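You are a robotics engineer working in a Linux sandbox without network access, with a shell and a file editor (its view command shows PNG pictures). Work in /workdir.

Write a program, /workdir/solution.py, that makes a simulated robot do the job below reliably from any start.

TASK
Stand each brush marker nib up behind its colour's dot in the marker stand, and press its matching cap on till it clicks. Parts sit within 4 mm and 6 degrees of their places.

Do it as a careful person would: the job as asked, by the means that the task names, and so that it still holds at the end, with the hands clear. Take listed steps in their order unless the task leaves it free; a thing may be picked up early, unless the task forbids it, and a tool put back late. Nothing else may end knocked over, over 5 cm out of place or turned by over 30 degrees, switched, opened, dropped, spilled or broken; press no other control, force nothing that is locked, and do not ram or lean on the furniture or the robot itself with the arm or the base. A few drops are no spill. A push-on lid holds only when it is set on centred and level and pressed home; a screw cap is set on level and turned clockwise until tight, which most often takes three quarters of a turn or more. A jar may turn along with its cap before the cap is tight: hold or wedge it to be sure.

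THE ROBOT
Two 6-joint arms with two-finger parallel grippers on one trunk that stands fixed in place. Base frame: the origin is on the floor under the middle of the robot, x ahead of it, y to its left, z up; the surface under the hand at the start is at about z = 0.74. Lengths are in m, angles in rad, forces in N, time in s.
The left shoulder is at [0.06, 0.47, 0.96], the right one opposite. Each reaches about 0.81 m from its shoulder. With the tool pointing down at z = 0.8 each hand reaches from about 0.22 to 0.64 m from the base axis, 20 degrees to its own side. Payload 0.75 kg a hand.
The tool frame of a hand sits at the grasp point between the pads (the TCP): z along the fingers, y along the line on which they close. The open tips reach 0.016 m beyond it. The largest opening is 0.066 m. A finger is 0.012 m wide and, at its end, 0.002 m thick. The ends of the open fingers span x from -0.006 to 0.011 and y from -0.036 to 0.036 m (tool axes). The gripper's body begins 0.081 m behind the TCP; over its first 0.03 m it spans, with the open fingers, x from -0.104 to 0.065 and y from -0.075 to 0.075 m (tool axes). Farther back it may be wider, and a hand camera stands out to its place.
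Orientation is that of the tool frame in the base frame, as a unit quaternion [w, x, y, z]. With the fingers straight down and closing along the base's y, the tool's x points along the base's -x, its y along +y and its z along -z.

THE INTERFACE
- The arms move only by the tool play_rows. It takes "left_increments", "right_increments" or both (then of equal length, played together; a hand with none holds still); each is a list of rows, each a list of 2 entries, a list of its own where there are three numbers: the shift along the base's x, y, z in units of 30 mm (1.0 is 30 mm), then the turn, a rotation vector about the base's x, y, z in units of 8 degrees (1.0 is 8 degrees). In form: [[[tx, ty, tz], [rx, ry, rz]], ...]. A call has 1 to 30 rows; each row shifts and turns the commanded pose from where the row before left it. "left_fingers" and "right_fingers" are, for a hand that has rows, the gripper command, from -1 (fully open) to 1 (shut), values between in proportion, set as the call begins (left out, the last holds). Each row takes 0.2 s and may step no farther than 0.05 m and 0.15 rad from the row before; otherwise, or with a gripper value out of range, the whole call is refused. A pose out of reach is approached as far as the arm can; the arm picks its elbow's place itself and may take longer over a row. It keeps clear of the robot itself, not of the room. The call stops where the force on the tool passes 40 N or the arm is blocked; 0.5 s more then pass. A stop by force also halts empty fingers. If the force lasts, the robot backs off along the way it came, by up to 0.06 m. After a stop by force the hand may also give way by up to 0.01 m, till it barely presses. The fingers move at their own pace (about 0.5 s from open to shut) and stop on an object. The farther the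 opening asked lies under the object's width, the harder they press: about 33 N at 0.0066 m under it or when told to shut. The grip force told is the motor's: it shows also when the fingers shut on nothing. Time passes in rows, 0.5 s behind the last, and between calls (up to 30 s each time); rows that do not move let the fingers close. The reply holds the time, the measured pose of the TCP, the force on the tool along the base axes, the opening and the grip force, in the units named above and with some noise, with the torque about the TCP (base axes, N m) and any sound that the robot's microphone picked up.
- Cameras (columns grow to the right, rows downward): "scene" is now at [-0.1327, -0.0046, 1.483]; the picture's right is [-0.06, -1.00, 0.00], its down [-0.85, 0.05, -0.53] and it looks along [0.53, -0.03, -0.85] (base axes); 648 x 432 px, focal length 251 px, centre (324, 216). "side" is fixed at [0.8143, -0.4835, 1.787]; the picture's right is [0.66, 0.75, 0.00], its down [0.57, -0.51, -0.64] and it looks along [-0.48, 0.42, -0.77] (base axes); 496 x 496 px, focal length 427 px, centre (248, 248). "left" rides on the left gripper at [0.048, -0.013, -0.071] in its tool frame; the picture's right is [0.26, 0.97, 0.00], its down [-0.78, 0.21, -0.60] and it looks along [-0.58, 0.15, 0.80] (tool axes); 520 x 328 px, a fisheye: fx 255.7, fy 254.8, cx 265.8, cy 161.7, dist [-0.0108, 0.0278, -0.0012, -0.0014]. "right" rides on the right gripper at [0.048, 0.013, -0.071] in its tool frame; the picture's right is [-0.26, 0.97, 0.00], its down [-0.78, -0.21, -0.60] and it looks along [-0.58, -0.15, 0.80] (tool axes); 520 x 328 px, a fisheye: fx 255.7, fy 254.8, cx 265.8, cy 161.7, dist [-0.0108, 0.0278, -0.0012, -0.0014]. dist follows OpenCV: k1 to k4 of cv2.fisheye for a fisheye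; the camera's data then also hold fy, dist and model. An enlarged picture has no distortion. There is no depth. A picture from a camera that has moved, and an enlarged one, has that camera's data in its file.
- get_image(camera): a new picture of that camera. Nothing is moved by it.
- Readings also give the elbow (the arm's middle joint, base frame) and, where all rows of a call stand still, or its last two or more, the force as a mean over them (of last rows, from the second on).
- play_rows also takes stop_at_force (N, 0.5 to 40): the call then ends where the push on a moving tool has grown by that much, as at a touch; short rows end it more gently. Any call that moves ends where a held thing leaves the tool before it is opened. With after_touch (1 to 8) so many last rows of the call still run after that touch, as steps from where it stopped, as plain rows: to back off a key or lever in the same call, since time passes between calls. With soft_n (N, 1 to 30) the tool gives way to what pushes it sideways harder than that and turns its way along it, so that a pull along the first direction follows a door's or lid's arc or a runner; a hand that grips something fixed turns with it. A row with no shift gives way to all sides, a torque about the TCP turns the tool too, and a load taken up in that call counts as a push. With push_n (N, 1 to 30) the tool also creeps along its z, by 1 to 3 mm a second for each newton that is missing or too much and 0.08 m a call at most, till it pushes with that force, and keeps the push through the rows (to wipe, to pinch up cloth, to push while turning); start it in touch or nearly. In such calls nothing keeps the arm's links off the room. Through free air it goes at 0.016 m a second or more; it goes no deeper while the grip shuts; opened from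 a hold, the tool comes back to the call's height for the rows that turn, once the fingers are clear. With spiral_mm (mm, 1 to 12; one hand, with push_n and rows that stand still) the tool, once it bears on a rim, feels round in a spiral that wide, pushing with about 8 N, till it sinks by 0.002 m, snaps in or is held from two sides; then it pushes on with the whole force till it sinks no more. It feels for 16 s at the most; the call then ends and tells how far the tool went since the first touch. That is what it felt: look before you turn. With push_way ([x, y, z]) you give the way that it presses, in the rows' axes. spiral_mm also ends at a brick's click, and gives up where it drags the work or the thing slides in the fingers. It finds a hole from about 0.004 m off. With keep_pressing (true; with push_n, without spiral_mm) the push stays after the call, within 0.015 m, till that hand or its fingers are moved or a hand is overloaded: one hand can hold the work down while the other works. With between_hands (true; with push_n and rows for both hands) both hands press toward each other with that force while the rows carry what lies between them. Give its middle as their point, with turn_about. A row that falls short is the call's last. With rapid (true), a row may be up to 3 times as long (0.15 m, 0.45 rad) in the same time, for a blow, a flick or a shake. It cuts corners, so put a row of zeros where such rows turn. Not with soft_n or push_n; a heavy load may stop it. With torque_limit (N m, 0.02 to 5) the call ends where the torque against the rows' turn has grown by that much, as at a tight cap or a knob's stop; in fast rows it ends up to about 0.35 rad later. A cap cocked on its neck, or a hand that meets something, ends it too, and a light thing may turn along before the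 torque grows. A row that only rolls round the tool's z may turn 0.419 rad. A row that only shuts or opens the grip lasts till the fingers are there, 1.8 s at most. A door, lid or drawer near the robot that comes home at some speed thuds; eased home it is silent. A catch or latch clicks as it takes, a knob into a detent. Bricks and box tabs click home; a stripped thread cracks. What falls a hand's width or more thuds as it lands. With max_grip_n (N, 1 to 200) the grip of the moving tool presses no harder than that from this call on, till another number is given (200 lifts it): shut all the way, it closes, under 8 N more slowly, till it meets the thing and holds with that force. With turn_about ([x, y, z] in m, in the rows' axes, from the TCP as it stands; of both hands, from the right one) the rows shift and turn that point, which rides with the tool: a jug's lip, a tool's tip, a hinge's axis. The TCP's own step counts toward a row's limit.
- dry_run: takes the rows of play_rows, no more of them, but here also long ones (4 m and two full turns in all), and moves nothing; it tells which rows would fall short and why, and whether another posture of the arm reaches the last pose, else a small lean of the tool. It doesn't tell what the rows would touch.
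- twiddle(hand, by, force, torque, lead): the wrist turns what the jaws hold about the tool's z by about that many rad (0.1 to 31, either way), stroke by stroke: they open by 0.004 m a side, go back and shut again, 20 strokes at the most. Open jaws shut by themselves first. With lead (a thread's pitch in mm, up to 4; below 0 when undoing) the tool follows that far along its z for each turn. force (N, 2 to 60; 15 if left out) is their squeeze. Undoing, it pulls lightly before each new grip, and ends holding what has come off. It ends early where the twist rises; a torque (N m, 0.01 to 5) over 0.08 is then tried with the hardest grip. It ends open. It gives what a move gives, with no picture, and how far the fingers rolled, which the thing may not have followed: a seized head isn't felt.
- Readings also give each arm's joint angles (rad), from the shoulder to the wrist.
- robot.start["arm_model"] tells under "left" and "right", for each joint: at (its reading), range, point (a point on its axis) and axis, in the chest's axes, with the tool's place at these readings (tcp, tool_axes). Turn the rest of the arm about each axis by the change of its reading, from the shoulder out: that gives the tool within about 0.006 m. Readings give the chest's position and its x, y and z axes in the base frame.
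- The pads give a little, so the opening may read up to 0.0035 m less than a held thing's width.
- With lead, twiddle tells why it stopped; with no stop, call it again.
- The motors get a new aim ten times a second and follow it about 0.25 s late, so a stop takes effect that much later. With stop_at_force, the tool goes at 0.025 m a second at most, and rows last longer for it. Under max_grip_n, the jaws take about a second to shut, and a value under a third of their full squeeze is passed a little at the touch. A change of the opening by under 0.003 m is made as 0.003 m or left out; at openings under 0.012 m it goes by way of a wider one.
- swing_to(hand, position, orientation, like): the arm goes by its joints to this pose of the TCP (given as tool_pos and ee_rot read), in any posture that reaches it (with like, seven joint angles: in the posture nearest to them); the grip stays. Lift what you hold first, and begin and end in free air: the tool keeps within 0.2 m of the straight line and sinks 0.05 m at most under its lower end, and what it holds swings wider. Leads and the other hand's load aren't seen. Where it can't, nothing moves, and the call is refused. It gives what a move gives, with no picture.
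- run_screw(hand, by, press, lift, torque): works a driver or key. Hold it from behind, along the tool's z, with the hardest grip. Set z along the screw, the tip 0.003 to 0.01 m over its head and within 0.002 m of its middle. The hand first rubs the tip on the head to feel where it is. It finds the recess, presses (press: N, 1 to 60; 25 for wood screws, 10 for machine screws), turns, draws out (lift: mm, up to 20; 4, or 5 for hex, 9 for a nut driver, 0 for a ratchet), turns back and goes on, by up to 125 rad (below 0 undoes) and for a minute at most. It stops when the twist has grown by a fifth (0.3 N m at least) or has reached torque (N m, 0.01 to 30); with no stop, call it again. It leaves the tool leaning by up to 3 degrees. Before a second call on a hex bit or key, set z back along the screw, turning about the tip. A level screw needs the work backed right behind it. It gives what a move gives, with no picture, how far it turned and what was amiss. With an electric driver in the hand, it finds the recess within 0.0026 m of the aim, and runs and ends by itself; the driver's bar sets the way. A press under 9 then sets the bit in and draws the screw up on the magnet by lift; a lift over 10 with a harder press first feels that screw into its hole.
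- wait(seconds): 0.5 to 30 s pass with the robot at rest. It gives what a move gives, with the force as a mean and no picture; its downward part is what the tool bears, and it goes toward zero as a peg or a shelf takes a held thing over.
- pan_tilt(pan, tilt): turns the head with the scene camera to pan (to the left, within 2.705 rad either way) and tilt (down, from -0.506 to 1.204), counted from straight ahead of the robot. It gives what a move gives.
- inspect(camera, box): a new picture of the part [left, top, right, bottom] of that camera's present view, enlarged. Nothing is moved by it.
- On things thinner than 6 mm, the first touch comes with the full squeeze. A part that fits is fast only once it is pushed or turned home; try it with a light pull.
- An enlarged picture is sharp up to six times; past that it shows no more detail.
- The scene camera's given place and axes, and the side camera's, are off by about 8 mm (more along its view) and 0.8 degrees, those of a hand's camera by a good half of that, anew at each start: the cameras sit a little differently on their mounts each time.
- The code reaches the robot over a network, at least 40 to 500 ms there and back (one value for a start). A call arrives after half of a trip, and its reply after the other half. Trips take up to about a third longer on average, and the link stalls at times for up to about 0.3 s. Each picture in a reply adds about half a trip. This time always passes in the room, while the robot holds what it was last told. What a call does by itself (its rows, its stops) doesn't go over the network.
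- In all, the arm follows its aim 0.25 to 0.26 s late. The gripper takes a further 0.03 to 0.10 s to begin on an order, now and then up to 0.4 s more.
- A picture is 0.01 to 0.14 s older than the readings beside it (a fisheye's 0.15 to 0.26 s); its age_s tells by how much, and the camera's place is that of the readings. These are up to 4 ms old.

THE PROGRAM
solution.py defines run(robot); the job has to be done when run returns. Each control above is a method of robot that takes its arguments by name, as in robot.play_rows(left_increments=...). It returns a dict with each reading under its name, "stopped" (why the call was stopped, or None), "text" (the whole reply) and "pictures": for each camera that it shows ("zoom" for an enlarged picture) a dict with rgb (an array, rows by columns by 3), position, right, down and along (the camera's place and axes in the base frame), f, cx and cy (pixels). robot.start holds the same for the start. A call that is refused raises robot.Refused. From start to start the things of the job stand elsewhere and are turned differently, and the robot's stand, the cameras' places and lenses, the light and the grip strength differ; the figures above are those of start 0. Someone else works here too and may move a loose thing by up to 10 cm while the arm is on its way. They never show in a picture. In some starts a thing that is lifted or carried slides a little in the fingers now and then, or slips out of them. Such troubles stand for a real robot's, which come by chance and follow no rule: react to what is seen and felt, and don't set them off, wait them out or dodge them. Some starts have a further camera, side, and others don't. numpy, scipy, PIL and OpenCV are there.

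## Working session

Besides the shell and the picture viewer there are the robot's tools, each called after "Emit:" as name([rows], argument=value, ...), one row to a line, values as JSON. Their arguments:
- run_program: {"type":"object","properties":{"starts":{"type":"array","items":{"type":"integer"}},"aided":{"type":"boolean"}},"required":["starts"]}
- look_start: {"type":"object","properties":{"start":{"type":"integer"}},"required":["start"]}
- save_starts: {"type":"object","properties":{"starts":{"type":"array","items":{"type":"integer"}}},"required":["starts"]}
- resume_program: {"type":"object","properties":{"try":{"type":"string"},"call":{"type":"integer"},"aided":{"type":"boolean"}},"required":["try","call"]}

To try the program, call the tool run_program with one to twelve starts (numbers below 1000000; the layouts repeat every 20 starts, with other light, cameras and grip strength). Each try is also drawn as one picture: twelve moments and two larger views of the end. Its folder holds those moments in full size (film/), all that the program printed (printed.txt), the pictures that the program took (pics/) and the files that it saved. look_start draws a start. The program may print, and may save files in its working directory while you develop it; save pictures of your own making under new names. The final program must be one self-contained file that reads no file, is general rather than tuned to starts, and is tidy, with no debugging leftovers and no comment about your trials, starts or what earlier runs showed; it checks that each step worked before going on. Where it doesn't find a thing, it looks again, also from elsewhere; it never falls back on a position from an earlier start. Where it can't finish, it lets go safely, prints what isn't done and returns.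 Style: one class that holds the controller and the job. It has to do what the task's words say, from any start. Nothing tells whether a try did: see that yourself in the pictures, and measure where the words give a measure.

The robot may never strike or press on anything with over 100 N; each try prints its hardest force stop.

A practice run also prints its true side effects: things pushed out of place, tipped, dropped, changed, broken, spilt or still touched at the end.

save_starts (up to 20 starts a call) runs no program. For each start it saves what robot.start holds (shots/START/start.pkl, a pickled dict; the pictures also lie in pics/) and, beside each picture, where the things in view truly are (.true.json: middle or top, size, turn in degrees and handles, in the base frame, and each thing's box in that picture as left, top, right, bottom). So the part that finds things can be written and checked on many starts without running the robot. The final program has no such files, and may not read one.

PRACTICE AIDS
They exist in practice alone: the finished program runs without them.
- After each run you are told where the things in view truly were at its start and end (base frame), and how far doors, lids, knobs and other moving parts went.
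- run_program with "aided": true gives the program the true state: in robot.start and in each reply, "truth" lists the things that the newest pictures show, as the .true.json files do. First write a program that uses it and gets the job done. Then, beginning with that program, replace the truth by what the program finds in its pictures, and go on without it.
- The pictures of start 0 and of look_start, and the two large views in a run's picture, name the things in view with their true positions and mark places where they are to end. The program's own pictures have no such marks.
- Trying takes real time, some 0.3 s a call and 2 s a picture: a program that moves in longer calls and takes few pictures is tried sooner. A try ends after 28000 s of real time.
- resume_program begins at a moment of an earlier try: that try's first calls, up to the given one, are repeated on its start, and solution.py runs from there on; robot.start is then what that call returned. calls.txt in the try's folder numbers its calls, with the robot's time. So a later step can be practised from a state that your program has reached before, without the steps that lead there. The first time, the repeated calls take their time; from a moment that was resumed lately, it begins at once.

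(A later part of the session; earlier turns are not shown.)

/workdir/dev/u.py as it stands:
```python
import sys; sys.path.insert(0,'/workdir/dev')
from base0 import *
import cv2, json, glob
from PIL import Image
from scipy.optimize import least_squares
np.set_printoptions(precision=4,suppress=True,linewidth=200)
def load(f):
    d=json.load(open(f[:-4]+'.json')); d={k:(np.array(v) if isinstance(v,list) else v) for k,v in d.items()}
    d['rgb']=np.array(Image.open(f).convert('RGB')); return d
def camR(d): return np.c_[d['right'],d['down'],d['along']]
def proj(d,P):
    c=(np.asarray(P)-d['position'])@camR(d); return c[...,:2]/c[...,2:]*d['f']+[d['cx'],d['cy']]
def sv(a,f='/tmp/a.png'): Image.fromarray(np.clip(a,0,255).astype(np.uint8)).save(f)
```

Emit:
run_program(starts=[0,1,2,5,7,16], aided=true)

```text
start 0: the program ran to its end; ended at 263 s after 147 calls; force stops 0; side effects: none; picture: runs/006_start0/film.png
truly, at the start (base frame, m): marker stand middle [0.467, -0.017, 0.77], turned -89.0 degrees; yellow brush marker middle [0.542, 0.256, 0.754], turned 112.0 degrees; orange brush marker middle [0.502, -0.296, 0.754], turned 69.0 degrees; red brush marker middle [0.434, 0.253, 0.754], turned 113.0 degrees; pink brush marker middle [0.39, -0.298, 0.754], turned 71.0 degrees; purple brush marker middle [0.562, -0.286, 0.754], turned 66.0 degrees; blue brush marker middle [0.384, 0.26, 0.754], turned 117.0 degrees; teal brush marker middle [0.45, -0.289, 0.754], turned 67.0 degrees; green brush marker middle [0.492, 0.262, 0.754], turned 115.0 degrees; yellow marker cap middle [0.322, -0.249, 0.756], turned -71.0 degrees; orange marker cap middle [0.318, 0.169, 0.765], turned 91.0 degrees; red marker cap middle [0.33, -0.366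, 0.765], turned 91.0 degrees; pink marker cap middle [0.315, 0.273, 0.765], turned 91.0 degrees; purple marker cap middle [0.314, 0.325, 0.765], turned 91.0 degrees; blue marker cap middle [0.329, -0.314, 0.765], turned 91.0 degrees; teal marker cap middle [0.317, 0.221, 0.765], turned 91.0 degrees
truly, at the end (base frame, m): marker stand middle [0.467, -0.017, 0.77], turned -89.0 degrees; yellow brush marker middle [0.542, 0.256, 0.754], turned 112.0 degrees; orange brush marker middle [0.502, -0.296, 0.754], turned 69.0 degrees; red brush marker middle [0.434, 0.253, 0.754], turned 113.0 degrees; pink brush marker middle [0.39, -0.298, 0.754], turned 71.0 degrees; purple brush marker middle [0.562, -0.286, 0.754], turned 66.0 degrees; blue brush marker middle [0.384, 0.26, 0.754], turned 117.0 degrees; teal brush marker middle [0.45, -0.289, 0.754], turned 67.0 degrees; green brush marker middle [0.492, 0.262, 0.754], turned 115.0 degrees; yellow marker cap middle [0.322, -0.249, 0.756], turned -71.0 degrees; orange marker cap middle [0.318, 0.169, 0.765], turned 91.0 degrees; red marker cap middle [0.33, -0.366, 0.765], turned 91.0 degrees; pink marker cap middle [0.315, 0.273, 0.765], turned 91.0 degrees; purple marker cap middle [0.314, 0.325, 0.765], turned 91.0 degrees; blue marker cap middle [0.329, -0.314, 0.765], turned 91.0 degrees; teal marker cap middle [0.317, 0.221, 0.765], turned 91.0 degrees

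start 1: the program ran to its end; ended at 281 s after 148 calls; force stops 0; side effects: none; picture: runs/006_start1/film.png
truly, at the start (base frame, m): marker stand middle [0.52, -0.031, 0.77], turned 13.0 degrees; yellow brush marker middle [0.608, 0.23, 0.754], turned 108.0 degrees; orange brush marker middle [0.545, -0.319, 0.754], turned 69.0 degrees; red brush marker middle [0.499, 0.232, 0.754], turned 109.0 degrees; pink brush marker middle [0.433, -0.317, 0.754], turned 70.0 degrees; purple brush marker middle [0.605, -0.312, 0.754], turned 65.0 degrees; blue brush marker middle [0.45, 0.241, 0.754], turned 114.0 degrees; teal brush marker middle [0.494, -0.31, 0.754], turned 66.0 degrees; green brush marker middle [0.558, 0.239, 0.754], turned 112.0 degrees; yellow marker cap middle [0.372, -0.279, 0.765], turned 89.0 degrees; orange marker cap middle [0.366, 0.17, 0.756], turned -15.0 degrees; red marker cap middle [0.37, -0.383, 0.765], turned 89.0 degrees; pink marker cap middle [0.382, 0.257, 0.765], turned 89.0 degrees; purple marker cap middle [0.383, 0.309, 0.765], turned 89.0 degrees; blue marker cap middle [0.371, -0.331, 0.765], turned 89.0 degrees; teal marker cap middle [0.371, 0.21, 0.756], turned -18.0 degrees
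truly, at the end (base frame, m): marker stand middle [0.52, -0.031, 0.77], turned 13.0 degrees; yellow brush marker middle [0.608, 0.23, 0.754], turned 108.0 degrees; orange brush marker middle [0.545, -0.319, 0.754], turned 69.0 degrees; red brush marker middle [0.499, 0.232, 0.754], turned 109.0 degrees; pink brush marker middle [0.433, -0.317, 0.754], turned 70.0 degrees; purple brush marker middle [0.605, -0.312, 0.754], turned 65.0 degrees; blue brush marker middle [0.45, 0.241, 0.754], turned 114.0 degrees; teal brush marker middle [0.494, -0.31, 0.754], turned 66.0 degrees; green brush marker middle [0.558, 0.239, 0.754], turned 112.0 degrees; yellow marker cap middle [0.372, -0.279, 0.765], turned 89.0 degrees; orange marker cap middle [0.366, 0.17, 0.756], turned -15.0 degrees; red marker cap middle [0.37, -0.383, 0.765], turned 89.0 degrees; pink marker cap middle [0.382, 0.257, 0.765], turned 89.0 degrees; purple marker cap middle [0.383, 0.309, 0.765], turned 89.0 degrees; blue marker cap middle [0.371, -0.331, 0.765], turned 89.0 degrees; teal marker cap middle [0.371, 0.21, 0.756], turned -18.0 degrees

start 2: the program ran to its end; ended at 271 s after 148 calls; force stops 0; side effects: none; picture: runs/006_start2/film.png
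truly, at the start (base frame, m): marker stand middle [0.403, 0.006, 0.77], turned 123.0 degrees; yellow brush marker middle [0.497, 0.281, 0.754], turned 100.0 degrees; orange brush marker middle [0.452, -0.27, 0.754], turned 80.0 degrees; red brush marker middle [0.388, 0.279, 0.754], turned 101.0 degrees; pink brush marker middle [0.34, -0.272, 0.754], turned 82.0 degrees; purple brush marker middle [0.511, -0.261, 0.754], turned 76.0 degrees; blue brush marker middle [0.339, 0.287, 0.754], turned 105.0 degrees; teal brush marker middle [0.4, -0.263, 0.754], turned 77.0 degrees; green brush marker middle [0.447, 0.288, 0.754], turned 103.0 degrees; yellow marker cap middle [0.278, -0.235, 0.765], turned 91.0 degrees; orange marker cap middle [0.272, 0.197, 0.765], turned 91.0 degrees; red marker cap middle [0.294, -0.337, 0.756], turned 132.0 degrees; pink marker cap middle [0.282, 0.319, 0.756], turned -73.0 degrees; purple marker cap middle [0.27, 0.353, 0.765], turned 91.0 degrees; blue marker cap middle [0.278, -0.287, 0.765], turned 91.0 degrees; teal marker cap middle [0.288, 0.264, 0.756], turned 155.0 degrees
truly, at the end (base frame, m): marker stand middle [0.403, 0.006, 0.77], turned 123.0 degrees; yellow brush marker middle [0.497, 0.281, 0.754], turned 100.0 degrees; orange brush marker middle [0.452, -0.27, 0.754], turned 80.0 degrees; red brush marker middle [0.388, 0.279, 0.754], turned 101.0 degrees; pink brush marker middle [0.34, -0.272, 0.754], turned 82.0 degrees; purple brush marker middle [0.511, -0.261, 0.754], turned 76.0 degrees; blue brush marker middle [0.339, 0.287, 0.754], turned 105.0 degrees; teal brush marker middle [0.4, -0.263, 0.754], turned 77.0 degrees; green brush marker middle [0.447, 0.288, 0.754], turned 103.0 degrees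; yellow marker cap middle [0.278, -0.235, 0.765], turned 91.0 degrees; orange marker cap middle [0.272, 0.197, 0.765], turned 91.0 degrees; red marker cap middle [0.294, -0.337, 0.756], turned 132.0 degrees; pink marker cap middle [0.282, 0.319, 0.756], turned -73.0 degrees; purple marker cap middle [0.27, 0.353, 0.765], turned 91.0 degrees; blue marker cap middle [0.278, -0.287, 0.765], turned 91.0 degrees; teal marker cap middle [0.288, 0.264, 0.756], turned 155.0 degrees

start 5: the program ran to its end; ended at 276 s after 149 calls; force stops 0; side effects: none; picture: runs/006_start5/film.png
truly, at the start (base frame, m): marker stand middle [0.54, 0.004, 0.77], turned -3.0 degrees; yellow brush marker middle [0.634, 0.324, 0.754], turned 99.0 degrees; orange brush marker middle [0.587, -0.227, 0.754], turned 79.0 degrees; red brush marker middle [0.525, 0.323, 0.754], turned 99.0 degrees; pink brush marker middle [0.475, -0.228, 0.754], turned 81.0 degrees; purple brush marker middle [0.647, -0.218, 0.754], turned 74.0 degrees; blue brush marker middle [0.476, 0.33, 0.754], turned 104.0 degrees; teal brush marker middle [0.535, -0.219, 0.754], turned 75.0 degrees; green brush marker middle [0.583, 0.332, 0.754], turned 102.0 degrees; yellow marker cap middle [0.413, -0.191, 0.765], turned 91.0 degrees; orange marker cap middle [0.408, 0.241, 0.765], turned 91.0 degrees; red marker cap middle [0.414, -0.295, 0.765], turned 91.0 degrees; pink marker cap middle [0.417, 0.334, 0.756], turned 74.0 degrees; purple marker cap middle [0.406, 0.397, 0.765], turned 91.0 degrees; blue marker cap middle [0.413, -0.243, 0.765], turned 91.0 degrees; teal marker cap middle [0.408, 0.293, 0.765], turned 91.0 degrees
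truly, at the end (base frame, m): marker stand middle [0.54, 0.004, 0.77], turned -3.0 degrees; yellow brush marker middle [0.634, 0.324, 0.754], turned 99.0 degrees; orange brush marker middle [0.587, -0.227, 0.754], turned 79.0 degrees; red brush marker middle [0.525, 0.323, 0.754], turned 99.0 degrees; pink brush marker middle [0.475, -0.228, 0.754], turned 81.0 degrees; purple brush marker middle [0.647, -0.218, 0.754], turned 74.0 degrees; blue brush marker middle [0.476, 0.33, 0.754], turned 104.0 degrees; teal brush marker middle [0.535, -0.219, 0.754], turned 75.0 degrees; green brush marker middle [0.583, 0.332, 0.754], turned 102.0 degrees; yellow marker cap middle [0.413, -0.191, 0.765], turned 91.0 degrees; orange marker cap middle [0.408, 0.241, 0.765], turned 91.0 degrees; red marker cap middle [0.414, -0.295, 0.765], turned 91.0 degrees; pink marker cap middle [0.417, 0.334, 0.756], turned 74.0 degrees; purple marker cap middle [0.406, 0.397, 0.765], turned 91.0 degrees; blue marker cap middle [0.413, -0.243, 0.765], turned 91.0 degrees; teal marker cap middle [0.408, 0.293, 0.765], turned 91.0 degrees

start 7: the program ran to its end; ended at 275 s after 150 calls; force stops 0; side effects: none; picture: runs/006_start7/film.png
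truly, at the start (base frame, m): marker stand middle [0.516, -0.046, 0.77], turned -88.0 degrees; yellow brush marker middle [0.589, 0.228, 0.754], turned 112.0 degrees; orange brush marker middle [0.553, -0.324, 0.754], turned 69.0 degrees; red brush marker middle [0.48, 0.224, 0.754], turned 113.0 degrees; pink brush marker middle [0.441, -0.327, 0.754], turned 71.0 degrees; purple brush marker middle [0.612, -0.314, 0.754], turned 66.0 degrees; blue brush marker middle [0.43, 0.231, 0.754], turned 117.0 degrees; teal brush marker middle [0.501, -0.317, 0.754], turned 67.0 degrees; green brush marker middle [0.538, 0.234, 0.754], turned 116.0 degrees; yellow marker cap middle [0.378, -0.292, 0.765], turned 92.0 degrees; orange marker cap middle [0.382, 0.151, 0.756], turned 112.0 degrees; red marker cap middle [0.381, -0.396, 0.765], turned 92.0 degrees; pink marker cap middle [0.362, 0.244, 0.765], turned 92.0 degrees; purple marker cap middle [0.36, 0.296, 0.765], turned 92.0 degrees; blue marker cap middle [0.38, -0.344, 0.765], turned 92.0 degrees; teal marker cap middle [0.363, 0.192, 0.765], turned 92.0 degrees
truly, at the end (base frame, m): marker stand middle [0.516, -0.046, 0.77], turned -88.0 degrees; yellow brush marker middle [0.589, 0.228, 0.754], turned 112.0 degrees; orange brush marker middle [0.553, -0.324, 0.754], turned 69.0 degrees; red brush marker middle [0.48, 0.224, 0.754], turned 113.0 degrees; pink brush marker middle [0.441, -0.327, 0.754], turned 71.0 degrees; purple brush marker middle [0.612, -0.314, 0.754], turned 66.0 degrees; blue brush marker middle [0.43, 0.231, 0.754], turned 117.0 degrees; teal brush marker middle [0.501, -0.317, 0.754], turned 67.0 degrees; green brush marker middle [0.538, 0.234, 0.754], turned 116.0 degrees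; yellow marker cap middle [0.378, -0.292, 0.765], turned 92.0 degrees; orange marker cap middle [0.382, 0.151, 0.756], turned 112.0 degrees; red marker cap middle [0.381, -0.396, 0.765], turned 92.0 degrees; pink marker cap middle [0.362, 0.244, 0.765], turned 92.0 degrees; purple marker cap middle [0.36, 0.296, 0.765], turned 92.0 degrees; blue marker cap middle [0.38, -0.344, 0.765], turned 92.0 degrees; teal marker cap middle [0.363, 0.192, 0.765], turned 92.0 degrees

start 16: the program ran to its end; ended at 254 s after 148 calls; force stops 0; side effects: none; picture: runs/006_start16/film.png
truly, at the start (base frame, m): marker stand middle [0.453, 0.075, 0.77], turned 29.0 degrees; yellow brush marker middle [0.541, 0.313, 0.754], turned 104.0 degrees; orange brush marker middle [0.502, -0.238, 0.754], turned 79.0 degrees; red brush marker middle [0.432, 0.31, 0.754], turned 105.0 degrees; pink brush marker middle [0.39, -0.241, 0.754], turned 81.0 degrees; purple brush marker middle [0.561, -0.229, 0.754], turned 75.0 degrees; blue brush marker middle [0.382, 0.317, 0.754], turned 110.0 degrees; teal brush marker middle [0.45, -0.232, 0.754], turned 76.0 degrees; green brush marker middle [0.49, 0.32, 0.754], turned 108.0 degrees; yellow marker cap middle [0.338, -0.216, 0.756], turned 7.0 degrees; orange marker cap middle [0.316, 0.226, 0.765], turned 91.0 degrees; red marker cap middle [0.33, -0.31, 0.765], turned 91.0 degrees; pink marker cap middle [0.314, 0.33, 0.765], turned 91.0 degrees; purple marker cap middle [0.312, 0.382, 0.765], turned 91.0 degrees; blue marker cap middle [0.321, -0.27, 0.756], turned -31.0 degrees; teal marker cap middle [0.313, 0.295, 0.756], turned -132.0 degrees
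truly, at the end (base frame, m): marker stand middle [0.453, 0.075, 0.77], turned 29.0 degrees; yellow brush marker middle [0.541, 0.313, 0.754], turned 104.0 degrees; orange brush marker middle [0.502, -0.238, 0.754], turned 79.0 degrees; red brush marker middle [0.432, 0.31, 0.754], turned 105.0 degrees; pink brush marker middle [0.39, -0.241, 0.754], turned 81.0 degrees; purple brush marker middle [0.561, -0.229, 0.754], turned 75.0 degrees; blue brush marker middle [0.382, 0.317, 0.754], turned 110.0 degrees; teal brush marker middle [0.45, -0.232, 0.754], turned 76.0 degrees; green brush marker middle [0.49, 0.32, 0.754], turned 108.0 degrees; yellow marker cap middle [0.338, -0.216, 0.756], turned 7.0 degrees; orange marker cap middle [0.316, 0.226, 0.765], turned 91.0 degrees; red marker cap middle [0.33, -0.31, 0.765], turned 91.0 degrees; pink marker cap middle [0.314, 0.33, 0.765], turned 91.0 degrees; purple marker cap middle [0.312, 0.382, 0.765], turned 91.0 degrees; blue marker cap middle [0.321, -0.27, 0.756], turned -31.0 degrees; teal marker cap middle [0.313, 0.295, 0.756], turned -132.0 degrees
```

```bash
cd /workdir; du -sh runs; df -h . | tail -1; cat > /tmp/g.py <<'E'
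import sys; sys.path.insert(0,'dev')
from u import *
L=pickle.load(open('runs/006_start7/log.pkl','rb'))
g=[d['pics']['zoom']['rgb'] for d in L if d['tag']=='grip']
g=[(255*(x/255.)**0.6) for x in g]
sv(np.vstack([np.hstack(g[i*3:i*3+3]) for i in range(3)]))
ims=[]
for s in (0,1,2,5,7,16):
    L=pickle.load(open(f'runs/006_start{s}/log.pkl','rb'))
    g=[cv2.resize(d['pics']['zoom']['rgb'],(300,300),interpolation=cv2.INTER_AREA) for d in L if d['tag']=='cal']
    ims.append(np.hstack(g[s%5::10]))
sv(np.vstack(ims),'/tmp/b.png')
E
python3 /tmp/g.py
```

```text
616M	runs
/dev/vda        252G  2.0G   80G   3% /
```

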